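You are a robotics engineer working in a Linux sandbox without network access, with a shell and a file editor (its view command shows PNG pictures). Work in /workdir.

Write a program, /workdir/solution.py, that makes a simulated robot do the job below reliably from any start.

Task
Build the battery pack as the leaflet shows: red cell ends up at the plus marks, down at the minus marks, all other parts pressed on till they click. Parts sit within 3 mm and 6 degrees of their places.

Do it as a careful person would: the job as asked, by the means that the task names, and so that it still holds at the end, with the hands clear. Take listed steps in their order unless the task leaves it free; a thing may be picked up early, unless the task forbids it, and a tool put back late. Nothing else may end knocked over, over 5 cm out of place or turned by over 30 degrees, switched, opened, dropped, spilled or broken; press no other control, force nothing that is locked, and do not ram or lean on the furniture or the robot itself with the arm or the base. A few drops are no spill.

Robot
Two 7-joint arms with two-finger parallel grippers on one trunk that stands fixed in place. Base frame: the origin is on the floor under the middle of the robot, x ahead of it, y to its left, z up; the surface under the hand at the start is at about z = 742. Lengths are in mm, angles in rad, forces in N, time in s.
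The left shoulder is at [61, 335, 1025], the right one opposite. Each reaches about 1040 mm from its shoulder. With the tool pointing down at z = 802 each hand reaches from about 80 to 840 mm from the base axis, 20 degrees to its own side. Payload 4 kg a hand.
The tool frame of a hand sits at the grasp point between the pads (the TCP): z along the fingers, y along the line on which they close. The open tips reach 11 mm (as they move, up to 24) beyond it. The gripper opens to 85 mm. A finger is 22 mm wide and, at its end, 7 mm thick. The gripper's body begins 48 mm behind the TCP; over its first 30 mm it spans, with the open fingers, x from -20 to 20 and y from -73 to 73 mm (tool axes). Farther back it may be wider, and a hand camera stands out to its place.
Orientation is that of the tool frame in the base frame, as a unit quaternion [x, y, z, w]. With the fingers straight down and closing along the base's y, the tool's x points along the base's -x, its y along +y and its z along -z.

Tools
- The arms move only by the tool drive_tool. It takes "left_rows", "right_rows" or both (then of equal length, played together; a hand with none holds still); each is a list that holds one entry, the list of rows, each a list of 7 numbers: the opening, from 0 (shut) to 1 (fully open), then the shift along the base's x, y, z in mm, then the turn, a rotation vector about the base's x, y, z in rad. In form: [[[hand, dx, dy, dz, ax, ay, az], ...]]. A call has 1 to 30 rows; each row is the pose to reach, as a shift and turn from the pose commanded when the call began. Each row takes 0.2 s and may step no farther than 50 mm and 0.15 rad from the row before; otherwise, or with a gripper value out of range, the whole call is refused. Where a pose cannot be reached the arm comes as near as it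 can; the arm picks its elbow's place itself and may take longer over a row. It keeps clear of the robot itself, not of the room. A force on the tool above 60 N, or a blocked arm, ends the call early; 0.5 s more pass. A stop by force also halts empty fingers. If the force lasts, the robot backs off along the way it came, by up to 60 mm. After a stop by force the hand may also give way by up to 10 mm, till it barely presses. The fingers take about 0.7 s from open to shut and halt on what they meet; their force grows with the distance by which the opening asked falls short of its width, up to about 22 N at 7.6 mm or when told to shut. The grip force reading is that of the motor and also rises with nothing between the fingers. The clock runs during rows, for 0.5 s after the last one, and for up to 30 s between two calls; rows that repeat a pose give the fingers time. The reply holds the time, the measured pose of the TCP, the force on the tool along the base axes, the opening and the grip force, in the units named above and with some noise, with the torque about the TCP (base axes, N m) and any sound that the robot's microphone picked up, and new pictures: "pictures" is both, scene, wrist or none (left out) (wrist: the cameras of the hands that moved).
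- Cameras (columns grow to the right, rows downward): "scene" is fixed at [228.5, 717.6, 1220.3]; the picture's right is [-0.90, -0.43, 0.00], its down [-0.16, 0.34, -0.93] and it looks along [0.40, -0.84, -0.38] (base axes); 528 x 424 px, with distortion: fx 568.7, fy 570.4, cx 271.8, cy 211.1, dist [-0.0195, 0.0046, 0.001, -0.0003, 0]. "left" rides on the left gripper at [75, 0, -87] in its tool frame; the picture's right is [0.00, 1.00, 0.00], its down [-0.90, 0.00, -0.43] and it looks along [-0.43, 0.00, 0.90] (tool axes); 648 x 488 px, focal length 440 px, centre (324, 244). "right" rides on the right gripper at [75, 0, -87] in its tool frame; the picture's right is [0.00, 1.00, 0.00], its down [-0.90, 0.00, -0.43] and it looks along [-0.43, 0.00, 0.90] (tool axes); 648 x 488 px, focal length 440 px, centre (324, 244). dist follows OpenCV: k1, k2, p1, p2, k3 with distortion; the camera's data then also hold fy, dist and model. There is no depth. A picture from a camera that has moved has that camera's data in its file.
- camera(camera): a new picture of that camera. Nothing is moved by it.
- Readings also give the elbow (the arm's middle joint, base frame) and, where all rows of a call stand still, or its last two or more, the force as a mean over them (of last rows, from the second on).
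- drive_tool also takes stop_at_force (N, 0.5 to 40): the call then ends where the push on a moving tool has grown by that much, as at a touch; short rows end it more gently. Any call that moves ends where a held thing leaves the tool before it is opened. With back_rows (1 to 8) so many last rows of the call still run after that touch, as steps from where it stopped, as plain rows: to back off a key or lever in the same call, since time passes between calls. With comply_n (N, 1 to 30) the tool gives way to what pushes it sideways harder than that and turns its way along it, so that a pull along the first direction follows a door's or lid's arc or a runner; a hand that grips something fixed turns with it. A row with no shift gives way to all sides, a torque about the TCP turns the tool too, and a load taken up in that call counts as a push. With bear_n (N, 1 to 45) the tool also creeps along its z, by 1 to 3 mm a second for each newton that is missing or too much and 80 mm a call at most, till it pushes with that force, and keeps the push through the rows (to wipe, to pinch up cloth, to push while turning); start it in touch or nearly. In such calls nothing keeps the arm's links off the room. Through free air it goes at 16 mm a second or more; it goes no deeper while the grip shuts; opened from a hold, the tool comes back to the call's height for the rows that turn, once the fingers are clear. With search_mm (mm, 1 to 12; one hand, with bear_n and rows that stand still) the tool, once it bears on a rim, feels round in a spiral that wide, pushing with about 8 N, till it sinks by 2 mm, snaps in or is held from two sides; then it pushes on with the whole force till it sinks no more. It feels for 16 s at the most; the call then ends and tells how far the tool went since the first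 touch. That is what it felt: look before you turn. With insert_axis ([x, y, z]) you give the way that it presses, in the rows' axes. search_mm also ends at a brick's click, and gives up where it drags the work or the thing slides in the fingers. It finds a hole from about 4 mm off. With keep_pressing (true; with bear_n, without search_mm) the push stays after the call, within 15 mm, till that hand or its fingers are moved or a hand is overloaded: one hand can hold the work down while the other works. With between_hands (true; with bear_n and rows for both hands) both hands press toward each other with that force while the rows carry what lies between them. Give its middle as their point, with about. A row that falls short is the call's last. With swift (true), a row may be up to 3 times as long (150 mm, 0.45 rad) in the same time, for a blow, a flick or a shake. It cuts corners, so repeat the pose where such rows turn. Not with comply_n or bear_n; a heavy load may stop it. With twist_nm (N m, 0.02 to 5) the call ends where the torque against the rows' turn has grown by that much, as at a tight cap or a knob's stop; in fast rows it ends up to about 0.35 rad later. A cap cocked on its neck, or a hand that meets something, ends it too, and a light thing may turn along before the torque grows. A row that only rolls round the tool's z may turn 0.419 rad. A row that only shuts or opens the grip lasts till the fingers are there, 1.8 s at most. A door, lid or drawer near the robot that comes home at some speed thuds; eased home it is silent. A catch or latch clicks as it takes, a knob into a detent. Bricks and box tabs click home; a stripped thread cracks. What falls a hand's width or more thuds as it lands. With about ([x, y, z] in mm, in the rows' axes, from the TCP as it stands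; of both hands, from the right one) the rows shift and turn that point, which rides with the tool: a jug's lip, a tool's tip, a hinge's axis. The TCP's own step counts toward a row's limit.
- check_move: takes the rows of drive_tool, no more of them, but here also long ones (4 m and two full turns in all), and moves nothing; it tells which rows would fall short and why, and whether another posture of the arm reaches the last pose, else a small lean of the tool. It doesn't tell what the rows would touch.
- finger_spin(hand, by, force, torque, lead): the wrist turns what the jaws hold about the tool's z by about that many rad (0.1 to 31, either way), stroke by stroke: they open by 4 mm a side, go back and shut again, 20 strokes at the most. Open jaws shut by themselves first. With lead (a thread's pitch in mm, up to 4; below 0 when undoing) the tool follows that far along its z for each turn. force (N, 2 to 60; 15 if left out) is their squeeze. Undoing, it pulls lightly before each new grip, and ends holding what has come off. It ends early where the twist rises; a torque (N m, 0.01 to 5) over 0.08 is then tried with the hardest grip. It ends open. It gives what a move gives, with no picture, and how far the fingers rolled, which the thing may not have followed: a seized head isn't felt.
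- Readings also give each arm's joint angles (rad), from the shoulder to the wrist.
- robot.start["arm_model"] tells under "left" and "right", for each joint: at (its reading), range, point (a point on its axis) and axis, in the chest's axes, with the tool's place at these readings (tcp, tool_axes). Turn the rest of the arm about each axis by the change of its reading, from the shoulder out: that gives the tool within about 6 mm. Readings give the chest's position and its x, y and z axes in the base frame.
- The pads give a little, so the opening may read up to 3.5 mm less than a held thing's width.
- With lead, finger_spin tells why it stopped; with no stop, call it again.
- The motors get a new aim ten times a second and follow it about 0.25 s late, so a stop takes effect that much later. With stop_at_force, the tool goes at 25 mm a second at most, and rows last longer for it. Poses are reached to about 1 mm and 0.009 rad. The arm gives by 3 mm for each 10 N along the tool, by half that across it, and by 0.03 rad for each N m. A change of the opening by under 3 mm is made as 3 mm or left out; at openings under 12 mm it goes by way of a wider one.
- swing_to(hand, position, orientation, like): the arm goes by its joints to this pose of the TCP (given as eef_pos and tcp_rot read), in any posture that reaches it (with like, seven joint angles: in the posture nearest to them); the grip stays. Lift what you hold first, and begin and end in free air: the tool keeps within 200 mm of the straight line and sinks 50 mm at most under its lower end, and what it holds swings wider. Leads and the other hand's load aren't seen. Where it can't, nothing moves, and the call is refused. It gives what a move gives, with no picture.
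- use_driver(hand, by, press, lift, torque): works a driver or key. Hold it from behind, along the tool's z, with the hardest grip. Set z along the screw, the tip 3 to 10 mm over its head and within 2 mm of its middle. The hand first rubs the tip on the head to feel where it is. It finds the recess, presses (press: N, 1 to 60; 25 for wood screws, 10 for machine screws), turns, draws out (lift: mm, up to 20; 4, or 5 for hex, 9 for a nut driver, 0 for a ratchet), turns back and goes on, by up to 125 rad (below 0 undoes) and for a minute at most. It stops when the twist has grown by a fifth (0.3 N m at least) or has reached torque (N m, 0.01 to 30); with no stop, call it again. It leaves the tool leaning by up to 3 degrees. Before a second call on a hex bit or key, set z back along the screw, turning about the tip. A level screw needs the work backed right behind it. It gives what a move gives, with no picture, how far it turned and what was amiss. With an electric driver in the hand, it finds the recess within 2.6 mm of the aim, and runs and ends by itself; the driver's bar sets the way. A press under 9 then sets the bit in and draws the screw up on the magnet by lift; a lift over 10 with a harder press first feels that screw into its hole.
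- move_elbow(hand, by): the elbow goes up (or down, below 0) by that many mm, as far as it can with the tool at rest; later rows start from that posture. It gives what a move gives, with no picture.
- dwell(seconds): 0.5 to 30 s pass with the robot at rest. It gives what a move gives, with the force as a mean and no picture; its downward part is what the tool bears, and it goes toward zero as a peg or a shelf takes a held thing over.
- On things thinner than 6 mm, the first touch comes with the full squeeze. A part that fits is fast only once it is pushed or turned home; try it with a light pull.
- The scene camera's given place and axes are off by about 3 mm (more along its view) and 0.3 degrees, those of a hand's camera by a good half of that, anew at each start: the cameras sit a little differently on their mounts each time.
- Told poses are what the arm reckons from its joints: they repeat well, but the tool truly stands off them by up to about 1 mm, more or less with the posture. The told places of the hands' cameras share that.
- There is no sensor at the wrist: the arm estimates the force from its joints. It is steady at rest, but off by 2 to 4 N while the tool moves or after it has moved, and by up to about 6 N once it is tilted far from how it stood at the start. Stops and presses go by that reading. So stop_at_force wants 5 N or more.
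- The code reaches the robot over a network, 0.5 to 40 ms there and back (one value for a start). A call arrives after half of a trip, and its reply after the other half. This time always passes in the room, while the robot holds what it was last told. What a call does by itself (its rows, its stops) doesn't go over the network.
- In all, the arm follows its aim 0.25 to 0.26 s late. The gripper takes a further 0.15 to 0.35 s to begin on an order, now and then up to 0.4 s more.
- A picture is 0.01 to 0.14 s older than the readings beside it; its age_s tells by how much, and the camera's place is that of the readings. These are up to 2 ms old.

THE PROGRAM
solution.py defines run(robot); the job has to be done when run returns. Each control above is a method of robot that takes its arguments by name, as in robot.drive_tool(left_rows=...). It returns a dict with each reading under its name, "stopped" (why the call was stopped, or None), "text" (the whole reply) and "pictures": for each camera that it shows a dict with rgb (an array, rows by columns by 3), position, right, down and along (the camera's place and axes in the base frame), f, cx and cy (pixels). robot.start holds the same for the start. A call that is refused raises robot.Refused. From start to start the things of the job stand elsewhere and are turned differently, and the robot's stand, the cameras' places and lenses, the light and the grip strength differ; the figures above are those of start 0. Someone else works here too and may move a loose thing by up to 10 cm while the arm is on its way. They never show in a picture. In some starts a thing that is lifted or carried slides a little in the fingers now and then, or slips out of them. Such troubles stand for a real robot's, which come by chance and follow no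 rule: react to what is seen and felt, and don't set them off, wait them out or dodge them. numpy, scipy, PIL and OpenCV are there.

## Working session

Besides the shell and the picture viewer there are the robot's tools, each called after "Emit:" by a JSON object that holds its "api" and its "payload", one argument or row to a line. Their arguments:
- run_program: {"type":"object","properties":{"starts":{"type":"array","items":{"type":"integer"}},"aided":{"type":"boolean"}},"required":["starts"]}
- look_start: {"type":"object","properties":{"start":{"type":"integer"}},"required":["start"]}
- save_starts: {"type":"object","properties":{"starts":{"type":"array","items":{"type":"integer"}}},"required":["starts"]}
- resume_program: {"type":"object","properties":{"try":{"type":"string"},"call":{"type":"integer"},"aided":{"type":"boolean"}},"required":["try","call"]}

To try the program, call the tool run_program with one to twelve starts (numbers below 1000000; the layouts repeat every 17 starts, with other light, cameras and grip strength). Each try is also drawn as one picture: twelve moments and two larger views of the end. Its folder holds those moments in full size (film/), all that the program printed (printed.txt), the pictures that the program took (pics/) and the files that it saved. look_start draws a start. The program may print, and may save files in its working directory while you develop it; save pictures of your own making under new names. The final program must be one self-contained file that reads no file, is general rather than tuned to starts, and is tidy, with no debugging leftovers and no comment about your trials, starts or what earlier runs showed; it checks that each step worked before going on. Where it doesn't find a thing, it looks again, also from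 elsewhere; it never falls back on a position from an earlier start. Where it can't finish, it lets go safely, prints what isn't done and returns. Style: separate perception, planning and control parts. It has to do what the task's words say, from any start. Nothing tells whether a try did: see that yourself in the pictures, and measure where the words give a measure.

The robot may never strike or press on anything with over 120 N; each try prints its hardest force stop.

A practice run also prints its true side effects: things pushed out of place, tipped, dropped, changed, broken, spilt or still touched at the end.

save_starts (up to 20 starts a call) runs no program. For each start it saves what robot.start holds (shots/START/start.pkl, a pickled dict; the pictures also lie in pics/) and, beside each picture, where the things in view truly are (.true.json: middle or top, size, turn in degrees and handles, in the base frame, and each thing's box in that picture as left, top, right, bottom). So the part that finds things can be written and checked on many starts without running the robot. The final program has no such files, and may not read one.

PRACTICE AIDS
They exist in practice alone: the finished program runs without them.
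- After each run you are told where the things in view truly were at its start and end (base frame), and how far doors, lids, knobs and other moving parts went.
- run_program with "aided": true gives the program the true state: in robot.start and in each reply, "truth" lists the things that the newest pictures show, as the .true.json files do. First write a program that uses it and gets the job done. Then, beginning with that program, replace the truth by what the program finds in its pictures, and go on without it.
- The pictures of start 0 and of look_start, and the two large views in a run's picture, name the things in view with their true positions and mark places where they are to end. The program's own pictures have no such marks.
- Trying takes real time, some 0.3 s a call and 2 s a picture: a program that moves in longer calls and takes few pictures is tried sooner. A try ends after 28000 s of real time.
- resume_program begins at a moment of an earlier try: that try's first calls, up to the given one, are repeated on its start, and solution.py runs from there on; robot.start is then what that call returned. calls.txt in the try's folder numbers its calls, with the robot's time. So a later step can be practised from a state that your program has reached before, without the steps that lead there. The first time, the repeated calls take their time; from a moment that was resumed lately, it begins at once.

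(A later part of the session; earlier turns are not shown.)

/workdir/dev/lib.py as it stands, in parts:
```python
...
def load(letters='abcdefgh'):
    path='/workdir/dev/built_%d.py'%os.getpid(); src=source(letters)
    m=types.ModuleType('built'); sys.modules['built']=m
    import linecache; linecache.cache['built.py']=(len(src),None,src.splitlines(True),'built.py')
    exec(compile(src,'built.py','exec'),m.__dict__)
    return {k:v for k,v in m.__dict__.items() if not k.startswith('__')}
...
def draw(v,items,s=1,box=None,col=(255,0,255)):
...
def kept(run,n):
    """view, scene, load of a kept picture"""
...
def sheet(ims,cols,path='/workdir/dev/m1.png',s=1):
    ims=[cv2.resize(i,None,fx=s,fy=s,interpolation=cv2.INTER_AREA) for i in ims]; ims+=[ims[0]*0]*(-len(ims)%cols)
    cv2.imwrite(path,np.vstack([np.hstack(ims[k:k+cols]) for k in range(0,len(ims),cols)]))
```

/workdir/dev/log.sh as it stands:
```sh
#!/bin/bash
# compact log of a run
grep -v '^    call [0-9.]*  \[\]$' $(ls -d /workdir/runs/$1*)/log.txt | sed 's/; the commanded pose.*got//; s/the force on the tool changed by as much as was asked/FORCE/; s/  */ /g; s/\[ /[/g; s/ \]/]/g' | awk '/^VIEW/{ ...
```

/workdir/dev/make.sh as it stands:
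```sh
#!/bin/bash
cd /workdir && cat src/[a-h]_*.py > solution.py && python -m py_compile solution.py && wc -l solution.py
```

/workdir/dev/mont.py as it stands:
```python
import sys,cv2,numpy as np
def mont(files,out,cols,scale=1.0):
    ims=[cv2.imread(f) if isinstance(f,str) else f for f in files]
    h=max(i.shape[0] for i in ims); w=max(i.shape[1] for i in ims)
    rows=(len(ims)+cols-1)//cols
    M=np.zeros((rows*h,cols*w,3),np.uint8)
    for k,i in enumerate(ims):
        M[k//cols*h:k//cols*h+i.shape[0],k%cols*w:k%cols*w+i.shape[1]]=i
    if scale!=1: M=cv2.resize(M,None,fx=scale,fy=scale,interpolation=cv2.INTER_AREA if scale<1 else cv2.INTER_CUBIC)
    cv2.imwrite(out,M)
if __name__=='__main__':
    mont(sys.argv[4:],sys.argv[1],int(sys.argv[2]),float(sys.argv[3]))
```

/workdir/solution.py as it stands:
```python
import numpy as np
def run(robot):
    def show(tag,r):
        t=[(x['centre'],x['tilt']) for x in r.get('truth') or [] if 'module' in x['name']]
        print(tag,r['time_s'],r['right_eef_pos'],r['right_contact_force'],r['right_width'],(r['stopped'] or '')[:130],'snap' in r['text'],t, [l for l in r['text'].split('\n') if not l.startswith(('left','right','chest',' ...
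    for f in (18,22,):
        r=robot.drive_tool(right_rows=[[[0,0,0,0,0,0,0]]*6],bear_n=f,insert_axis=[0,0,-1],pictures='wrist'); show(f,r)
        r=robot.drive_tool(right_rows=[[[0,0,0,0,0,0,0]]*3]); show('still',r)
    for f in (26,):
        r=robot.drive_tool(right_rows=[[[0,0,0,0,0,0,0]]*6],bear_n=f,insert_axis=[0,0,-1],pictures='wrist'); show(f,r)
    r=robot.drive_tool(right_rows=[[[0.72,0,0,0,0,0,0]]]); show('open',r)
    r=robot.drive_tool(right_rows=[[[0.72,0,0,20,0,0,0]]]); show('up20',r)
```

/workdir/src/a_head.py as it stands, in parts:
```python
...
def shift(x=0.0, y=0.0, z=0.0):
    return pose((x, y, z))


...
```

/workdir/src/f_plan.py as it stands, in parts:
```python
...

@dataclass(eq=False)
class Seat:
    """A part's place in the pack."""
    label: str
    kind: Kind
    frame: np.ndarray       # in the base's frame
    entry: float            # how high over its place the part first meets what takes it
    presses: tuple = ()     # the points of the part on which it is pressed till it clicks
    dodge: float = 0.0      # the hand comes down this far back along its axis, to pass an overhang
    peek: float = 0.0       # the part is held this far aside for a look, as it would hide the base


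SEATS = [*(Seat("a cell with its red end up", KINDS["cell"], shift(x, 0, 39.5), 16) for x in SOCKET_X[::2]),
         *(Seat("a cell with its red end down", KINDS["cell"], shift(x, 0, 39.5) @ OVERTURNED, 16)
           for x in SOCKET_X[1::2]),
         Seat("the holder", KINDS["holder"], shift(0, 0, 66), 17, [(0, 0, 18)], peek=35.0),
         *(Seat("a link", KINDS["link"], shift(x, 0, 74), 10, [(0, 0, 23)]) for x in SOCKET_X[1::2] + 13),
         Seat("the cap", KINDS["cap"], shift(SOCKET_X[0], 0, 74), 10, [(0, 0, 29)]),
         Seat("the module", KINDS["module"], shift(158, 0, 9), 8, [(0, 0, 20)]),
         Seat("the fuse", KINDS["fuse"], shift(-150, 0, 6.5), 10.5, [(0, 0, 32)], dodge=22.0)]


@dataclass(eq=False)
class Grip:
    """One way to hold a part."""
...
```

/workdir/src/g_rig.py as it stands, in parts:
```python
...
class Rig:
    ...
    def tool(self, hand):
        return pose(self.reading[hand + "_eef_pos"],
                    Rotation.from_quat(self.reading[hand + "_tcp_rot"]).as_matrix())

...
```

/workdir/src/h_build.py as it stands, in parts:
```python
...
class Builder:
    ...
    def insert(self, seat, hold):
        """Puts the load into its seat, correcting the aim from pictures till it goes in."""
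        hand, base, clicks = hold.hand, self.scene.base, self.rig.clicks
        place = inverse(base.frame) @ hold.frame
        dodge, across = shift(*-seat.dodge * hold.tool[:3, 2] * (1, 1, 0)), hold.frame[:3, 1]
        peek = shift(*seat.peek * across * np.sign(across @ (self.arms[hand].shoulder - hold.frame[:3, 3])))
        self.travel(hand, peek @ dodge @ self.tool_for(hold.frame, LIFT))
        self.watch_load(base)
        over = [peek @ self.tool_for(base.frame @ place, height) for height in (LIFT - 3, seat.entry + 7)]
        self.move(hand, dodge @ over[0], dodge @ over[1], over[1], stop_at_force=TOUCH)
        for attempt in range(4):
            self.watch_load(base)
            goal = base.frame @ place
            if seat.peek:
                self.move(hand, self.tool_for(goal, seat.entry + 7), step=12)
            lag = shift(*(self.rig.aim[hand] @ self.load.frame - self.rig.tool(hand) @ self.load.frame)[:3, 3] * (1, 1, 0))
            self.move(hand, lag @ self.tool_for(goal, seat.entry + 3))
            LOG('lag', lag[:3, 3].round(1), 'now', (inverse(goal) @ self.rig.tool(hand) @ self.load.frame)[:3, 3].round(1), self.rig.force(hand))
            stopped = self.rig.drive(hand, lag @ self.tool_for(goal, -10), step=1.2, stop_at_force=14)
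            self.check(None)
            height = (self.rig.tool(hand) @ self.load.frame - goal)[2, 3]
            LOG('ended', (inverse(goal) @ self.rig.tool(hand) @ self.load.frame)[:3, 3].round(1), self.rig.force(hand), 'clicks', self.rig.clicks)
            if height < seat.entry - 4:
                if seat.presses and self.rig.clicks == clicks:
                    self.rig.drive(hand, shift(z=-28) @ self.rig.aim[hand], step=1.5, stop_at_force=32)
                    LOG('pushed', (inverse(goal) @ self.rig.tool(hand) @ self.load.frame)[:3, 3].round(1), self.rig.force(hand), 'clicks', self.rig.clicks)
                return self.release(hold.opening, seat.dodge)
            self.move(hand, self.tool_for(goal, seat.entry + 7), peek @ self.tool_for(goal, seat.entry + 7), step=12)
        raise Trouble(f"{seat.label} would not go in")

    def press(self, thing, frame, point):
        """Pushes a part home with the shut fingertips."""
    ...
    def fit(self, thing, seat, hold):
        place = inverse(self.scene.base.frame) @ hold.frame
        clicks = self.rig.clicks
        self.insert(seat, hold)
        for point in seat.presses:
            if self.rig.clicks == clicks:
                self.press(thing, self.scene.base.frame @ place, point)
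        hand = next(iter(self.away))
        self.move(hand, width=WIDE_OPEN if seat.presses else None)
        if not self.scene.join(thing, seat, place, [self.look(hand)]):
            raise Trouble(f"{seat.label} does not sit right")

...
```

Emit:
{"api": "resume_program", "payload": {
  "try": "018_start0",
  "call": 255,
  "aided": true
}}

```text
start 0: the program ran to its end; ended at 483 s after 7 calls; force stops 0; side effects: none; picture: runs/020_start0/film.png
truly, at the start (base frame, mm): battery pack base middle [569.0, -111.0, 783.0], turned -89.0 degrees; teal battery cell middle [371.0, 68.0, 775.0], turned 99.0 degrees; teal battery cell middle [494.0, 126.0, 777.0], turned 106.0 degrees; teal battery cell middle [593.0, 167.0, 781.0], turned -90.0 degrees; teal battery cell middle [633.0, 167.0, 781.0], turned -90.0 degrees; teal battery cell middle [533.0, 215.0, 781.0], turned -90.0 degrees; teal battery cell middle [573.0, 215.0, 781.0], turned -90.0 degrees; teal battery cell middle [716.0, 278.0, 777.0], turned -76.0 degrees; upper cell holder middle [688.0, 10.0, 751.0], turned -89.0 degrees; blue cell link middle [718.0, -418.0, 753.0], turned 19.0 degrees; blue cell link middle [382.0, -297.0, 751.0], turned 46.0 degrees; blue cell link middle [490.0, -195.0, 753.0], turned 97.0 degrees; red terminal cap middle [688.0, -322.0, 756.0], turned 62.0 degrees; green protection module middle [408.0, -89.0, 750.0], turned 169.0 degrees; orange blade fuse middle [617.0, -342.0, 747.0], turned -160.0 degrees; cell rack middle [573.0, 191.0, 752.0], turned 0.0 degrees
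truly, at the end (base frame, mm): battery pack base middle [570.0, -111.0, 783.0], turned -89.0 degrees; teal battery cell middle [570.0, -137.0, 782.0], turned 63.0 degrees; teal battery cell middle [568.0, -32.0, 782.0], turned 151.0 degrees; teal battery cell middle [569.0, -58.0, 782.0], turned -109.0 degrees; teal battery cell middle [571.0, -188.0, 782.0], turned -30.0 degrees; teal battery cell middle [570.0, -110.0, 782.0], turned -136.0 degrees; teal battery cell middle [571.0, -162.0, 782.0], turned -145.0 degrees; teal battery cell middle [570.0, -84.0, 782.0], turned -103.0 degrees; upper cell holder middle [570.0, -110.0, 818.0], turned -89.0 degrees; blue cell link middle [571.0, -175.0, 829.0], turned 91.0 degrees; blue cell link middle [569.0, -71.0, 829.0], turned 91.0 degrees; blue cell link middle [570.0, -123.0, 829.0], turned 91.0 degrees; red terminal cap middle [568.0, -32.0, 832.0], turned 63.0 degrees; green protection module middle [573.0, -268.0, 763.0], turned -89.0 degrees; orange blade fuse middle [617.0, -342.0, 747.0], turned -160.0 degrees; fuse stand middle [673.0, -227.0, 750.0], turned 0.0 degrees
18 474.1 [572.7, -269.4, 789.5] [-3.5, -1.0, 18.0] 50.1  False [([573.0, -269.0, 769.0], 1)] []
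still 475.2 [572.8, -269.4, 789.5] [-3.4, -0.9, 17.9] 50.1  False [([573.0, -269.0, 769.0], 1)] []
22 477.0 [572.9, -269.1, 789.3] [-5.0, -0.8, 22.0] 50.1  False [([573.0, -269.0, 769.0], 1)] []
still 478.1 [573.0, -269.1, 789.3] [-4.7, -1.0, 21.7] 50.1  False [([573.0, -269.0, 769.0], 1)] []
26 479.8 [572.9, -269.0, 782.6] [-6.3, -0.2, 24.8] 50.1  True [([573.0, -268.0, 763.0], 0)] ['heard: snap']
open 482.0 [572.9, -269.0, 782.7] [0.6, 0.5, 0.8] 61.2  False [([573.0, -268.0, 763.0], 0)] []
up20 482.7 [572.1, -269.1, 789.5] [-0.5, 0.0, -2.3] 61.2  False [([573.0, -268.0, 763.0], 0)] []
```

```bash
cd /workdir
python - <<'E'
p='src/f_plan.py'; s=open(p).read()
old=s[s.index('    entry: float '):s.index('@dataclass(eq=False)\nclass Grip')]
new='''    entry: float            # how high over its place the part first meets what takes it
    catch: float            # how high over it a well aimed part may stop under a light push
    button: tuple = None    # the point on which the part is pressed till it clicks
    dodge: float = 0.0      # the hand comes down this far back along its axis, to pass an overhang
    peek: float = 0.0       # the part is held this far aside for a look, as it would hide the base


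SEATS = [*(Seat("a cell with its red end up", KINDS["cell"], shift(x, 0, 39.5), 16, 9) for x in SOCKET_X[::2]),
         *(Seat("a cell with its red end down", KINDS["cell"], shift(x, 0, 39.5) @ OVERTURNED, 16, 9)
           for x in SOCKET_X[1::2]),
         Seat("the holder", KINDS["holder"], shift(0, 0, 66), 17, 6, (13, 0, 18), peek=35.0),
         *(Seat("a link", KINDS["link"], shift(x, 0, 74), 10, 6, (0, 0, 23)) for x in SOCKET_X[1::2] + 13),
         Seat("the cap", KINDS["cap"], shift(SOCKET_X[0], 0, 74), 10, 6, (0, 0, 29)),
         Seat("the module", KINDS["module"], shift(158, 0, 11), 7, 9, (0, 0, 20)),
         Seat("the fuse", KINDS["fuse"], shift(-150, 0, 6.5), 10.5, 12, (0, 0, 32), dodge=22.0)]


'''
s=s.replace(old,new); open(p,'w').write(s)
p='src/h_build.py'; s=open(p).read()
s=s.replace("if height < seat.entry - 4:","if height < seat.catch:").replace("if seat.presses and self.rig.clicks == clicks:","if seat.button and self.rig.clicks == clicks:")
s=s.replace("shift(z=-28) @ self.rig.aim[hand], step=1.5, stop_at_force=32","shift(z=-19 - max(height, 0)) @ self.rig.aim[hand], step=1.5, stop_at_force=30")
s=s.replace('''        for point in seat.presses:
            if self.rig.clicks == clicks:
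                self.press(thing, self.scene.base.frame @ place, point)
''','''        if seat.button and self.rig.clicks == clicks:
            self.press(thing, self.scene.base.frame @ place, seat.button)
''').replace("WIDE_OPEN if seat.presses else None","WIDE_OPEN if seat.button else None")
open(p,'w').write(s)
E
python dev/resume.py 018 25
```

```text
1662 solution.py
try 018_start0 call 244
```

Emit:
{"api": "resume_program", "payload": {
  "try": "018_start0",
  "call": 244
}}

```text
start 0: the program ran to its end; ended at 565 s after 51 calls; force stops 0; side effects: none; picture: runs/021_start0/film.png
truly, at the start (base frame, mm): battery pack base middle [569.0, -111.0, 783.0], turned -89.0 degrees; teal battery cell middle [371.0, 68.0, 775.0], turned 99.0 degrees; teal battery cell middle [494.0, 126.0, 777.0], turned 106.0 degrees; teal battery cell middle [593.0, 167.0, 781.0], turned -90.0 degrees; teal battery cell middle [633.0, 167.0, 781.0], turned -90.0 degrees; teal battery cell middle [533.0, 215.0, 781.0], turned -90.0 degrees; teal battery cell middle [573.0, 215.0, 781.0], turned -90.0 degrees; teal battery cell middle [716.0, 278.0, 777.0], turned -76.0 degrees; upper cell holder middle [688.0, 10.0, 751.0], turned -89.0 degrees; blue cell link middle [718.0, -418.0, 753.0], turned 19.0 degrees; blue cell link middle [382.0, -297.0, 751.0], turned 46.0 degrees; blue cell link middle [490.0, -195.0, 753.0], turned 97.0 degrees; red terminal cap middle [688.0, -322.0, 756.0], turned 62.0 degrees; green protection module middle [408.0, -89.0, 750.0], turned 169.0 degrees; orange blade fuse middle [617.0, -342.0, 747.0], turned -160.0 degrees; cell rack middle [573.0, 191.0, 752.0], turned 0.0 degrees
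truly, at the end (base frame, mm): battery pack base middle [570.0, -111.0, 783.0], turned -89.0 degrees; teal battery cell middle [570.0, -136.0, 782.0], turned 62.0 degrees; teal battery cell middle [568.0, -32.0, 782.0], turned 151.0 degrees; teal battery cell middle [569.0, -58.0, 782.0], turned -109.0 degrees; teal battery cell middle [571.0, -187.0, 782.0], turned -30.0 degrees; teal battery cell middle [570.0, -110.0, 782.0], turned -136.0 degrees; teal battery cell middle [571.0, -162.0, 782.0], turned -145.0 degrees; teal battery cell middle [570.0, -84.0, 782.0], turned -103.0 degrees; upper cell holder middle [570.0, -110.0, 818.0], turned -89.0 degrees; blue cell link middle [571.0, -175.0, 829.0], turned 91.0 degrees; blue cell link middle [569.0, -71.0, 829.0], turned 91.0 degrees; blue cell link middle [570.0, -123.0, 829.0], turned 91.0 degrees; red terminal cap middle [568.0, -32.0, 832.0], turned 62.0 degrees; green protection module middle [572.0, -268.0, 763.0], turned -89.0 degrees; orange blade fuse middle [567.0, 40.0, 766.0], turned 92.0 degrees; white spacer bar middle [533.0, 336.0, 754.0], turned -93.0 degrees
The battery pack is built.
```

```bash
cd /workdir && dev/log.sh 021 | grep -v '^$' | cut -c1-150; ls runs/021*/view*; python - <<'E'
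import sys; sys.path.insert(0,'/workdir/dev')
from lib import *
import glob
n=len(glob.glob('/workdir/runs/021*/view*')); ims=[]
for k in (n-3,n-2,n-1,n):
    v,sc,ld=kept('021',k); items=[t.body for t in sc.things if t.frame is not None]+([(ld[0].shape,v.tool@ld[1])] if ld else []); ims.append(draw(v,items))
sheet(ims,2)
E
```

```text
PLAN the module [407. -89. 750.] right seats 0.7
V1 track module [0.3 0.7 -0.1] [-0. 0. 0.1] found 0.79 len 585
grip 50.1 servo [-0.6 -0.3 0.1] [0.6 0.4 1.1]
V2 in hand module [0.4 -0.5 2.] [-0. -0.9 -0.] found 0.60 len 850
track base [-0.7 -0.2 0.1] [-0.3 -0.1 0.] found 0.94 len 2605
V3 in hand module [-0.4 -0.1 0.5] [0. 0. -0.] found 0.44 len 851
track base [-0.6 -0.3 -0.4] [0. -0. 0.3] found 0.57 len 1300
lag [0.4 0.2 -0.] now [-0.2 0.4 10.] [0.5 1.1 0.6]
 call 474.0 stopped in row 11 (right hand): FORCE []
ended [-1.2 1.2 6.4] [0.4 0.3 2.7] clicks 0
 call 477.9 ['heard: snap']
pushed [-0.9 0.6 -5.9] [-7.7 0.3 25.7] clicks 1
V4 track base [0.5 0.1 0.3] [-0.3 0. -0.3] found 0.93 len 2455
join module [-1.8 0.8 -0.4] [3.5 -2.1 0.8] found 0.76 len 627
PLAN the fuse [617. -342. 747.] right table 32.9
V5 track fuse [0.3 0.9 -0.] [0. -0. 0.1] found 0.86 len 358
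grip 28.9 servo [-0.2 -0.3 0.3] [0.5 -1.4 -0.8]
V6 in hand fuse [0.4 -0.2 -0.3] [0. 1.5 -0.] found 0.65 len 476
 call 517.4 stopped in row 11 (right hand): FORCE []
set down [0.2 -0.3 -0.2] [-0.6 -0.6 1.3]
PLAN the fuse [392. 108. 744.] right seats 17.5
V7 track fuse [-0.2 0.1 0.2] [0.1 0.1 0.7] found 0.81 len 332
grip 30.8 servo [0.1 0.2 -0.] [-0.4 1.8 2.4]
V8 in hand fuse [1.2 0.2 -0.1] [-0. 1.1 0.] found 0.74 len 513
track base [1.4 0.4 -0.3] [0.6 -0. -0.4] found 0.51 len 2735
V9 in hand fuse [0.4 -0.1 -0.9] [-0.1 -0.6 0.1] found 0.80 len 532
track base [1. 0. 0.2] [0.2 0. 1.] found 0.56 len 1920
lag [0.2 0.6 -0.] now [-0.4 -0. 13.9] [1.5 -3.5 -1.6]
 call 548.6 stopped in row 16 (right hand): FORCE []
ended [-0.6 1. 5.] [2. -3.6 -0.3] clicks 1
 call 552.5 ['heard: snap']
pushed [-1. 2.5 -7.8] [-1.5 -5.9 17.7] clicks 2
V10 track base [-0.1 0.8 -0.] [-0.1 0. 0.7] found 0.46 len 2830
join fuse [0.1 1.5 0.6] [-0. 2.6 0.] found 0.99 len 278
runs/021_start0/view001.pkl
runs/021_start0/view002.pkl
runs/021_start0/view003.pkl
runs/021_start0/view004.pkl
runs/021_start0/view005.pkl
runs/021_start0/view006.pkl
runs/021_start0/view007.pkl
runs/021_start0/view008.pkl
runs/021_start0/view009.pkl
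runs/021_start0/view010.pkl
```

View /workdir/dev/m1.png

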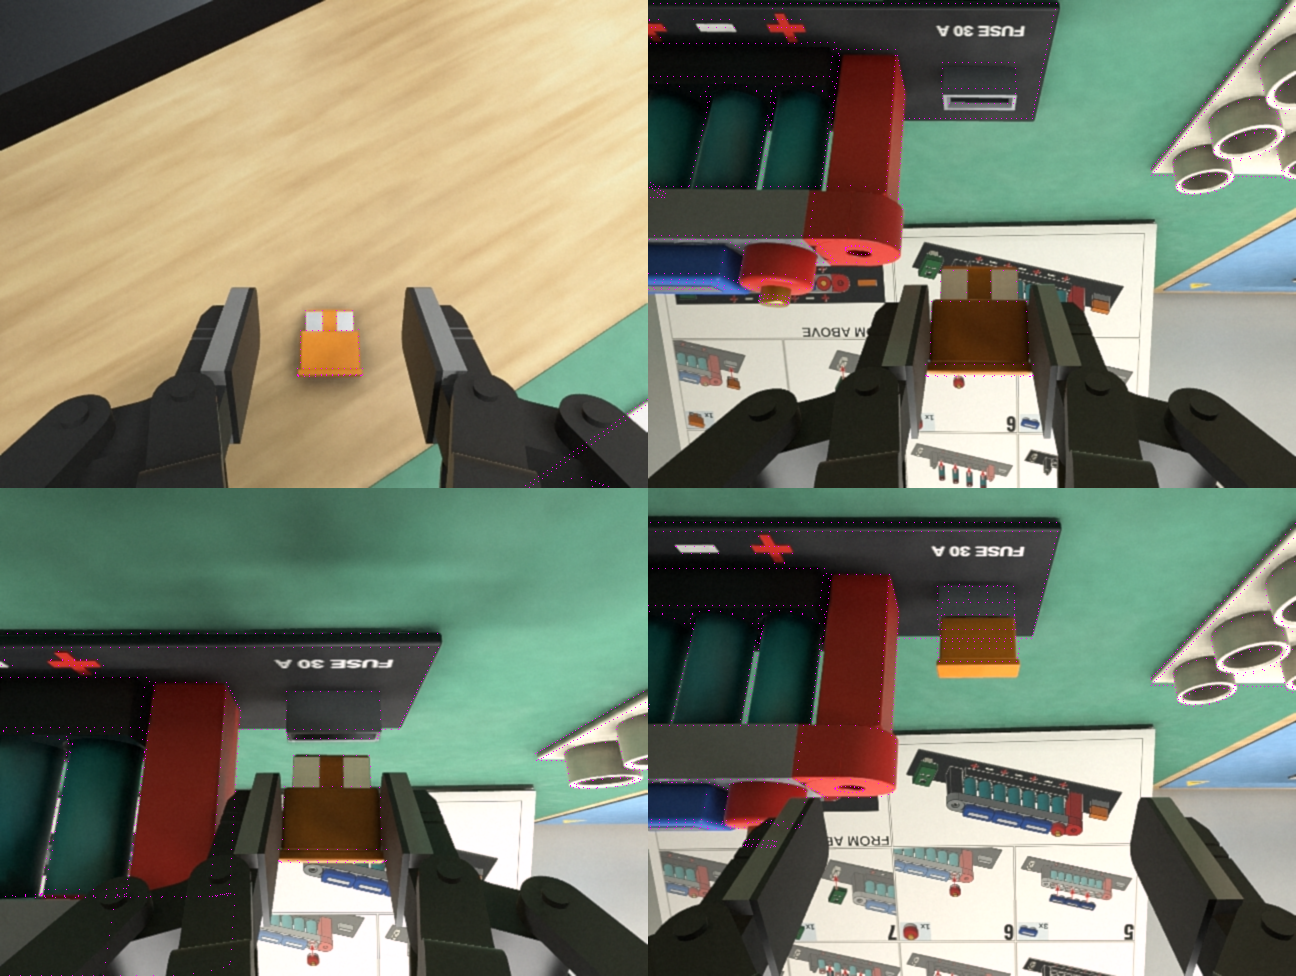

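```bash
cd /workdir
python - <<'E'
import sys; sys.path.insert(0,'/workdir/dev')
from lib import *
ims=[]
for n in (28,29,30,31):
    d=pickle.load(open(f'/workdir/runs/007_start0/shot{n:03d}.pkl','rb')); im=d['pic']['rgb'][...,::-1].copy(); ims.append(im)
sheet(ims,2)
for n in (6,9):
    v,sc,ld=kept('018',n); print([(t.frame[:3,3].round(),np.degrees(np.arctan2(t.frame[1,0],t.frame[0,0])).round()) for t in sc.all('link')])
E
for r in 014 015 016; do echo == $r; grep -n -B3 -A1 'left the tool' runs/$r*/printed.txt | cut -c1-110 | head -24; done
```

```text
[(array([ 489., -195.,  742.]), np.float64(98.0)), (array([ 381., -296.,  740.]), np.float64(-134.0)), (array([ 718., -417.,  742.]), np.float64(19.0))]
[(array([ 489., -195.,  742.]), np.float64(98.0)), (array([ 343., -211.,  740.]), np.float64(-146.0)), (array([ 718., -417.,  742.]), np.float64(19.0))]
== 014
363-    call 454.8  []
364-grip 30.8 servo [-0.1  0.2  0.2] [1.3 0.8 0.2]
365-    call 456.3  []
366:    call 458.1 stopped (right hand): the held thing left the tool; the commanded pose is now the measured 
367-TROUBLE the holder slipped out of the hand
== 015
7-    call 256.8  []
8-grip 30.8 servo [0.2 0.  0.6] [-0.3  1.1 -2.6]
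9-    call 258.4  []
10:    call 260.0 stopped (left hand): the held thing left the tool; the commanded pose is now the measured on
11-TROUBLE the holder slipped out of the hand
== 016
182-    call 432.9  []
183-    call 434.7  []
184-grip 30.8 servo [-0.  -0.6  0.3] [ 1.9 -0.7 -0.2]
185:    call 436.0 stopped in row 4 (right hand): the held thing left the tool; the commanded pose is now the 
186-TROUBLE the holder slipped out of the hand
```

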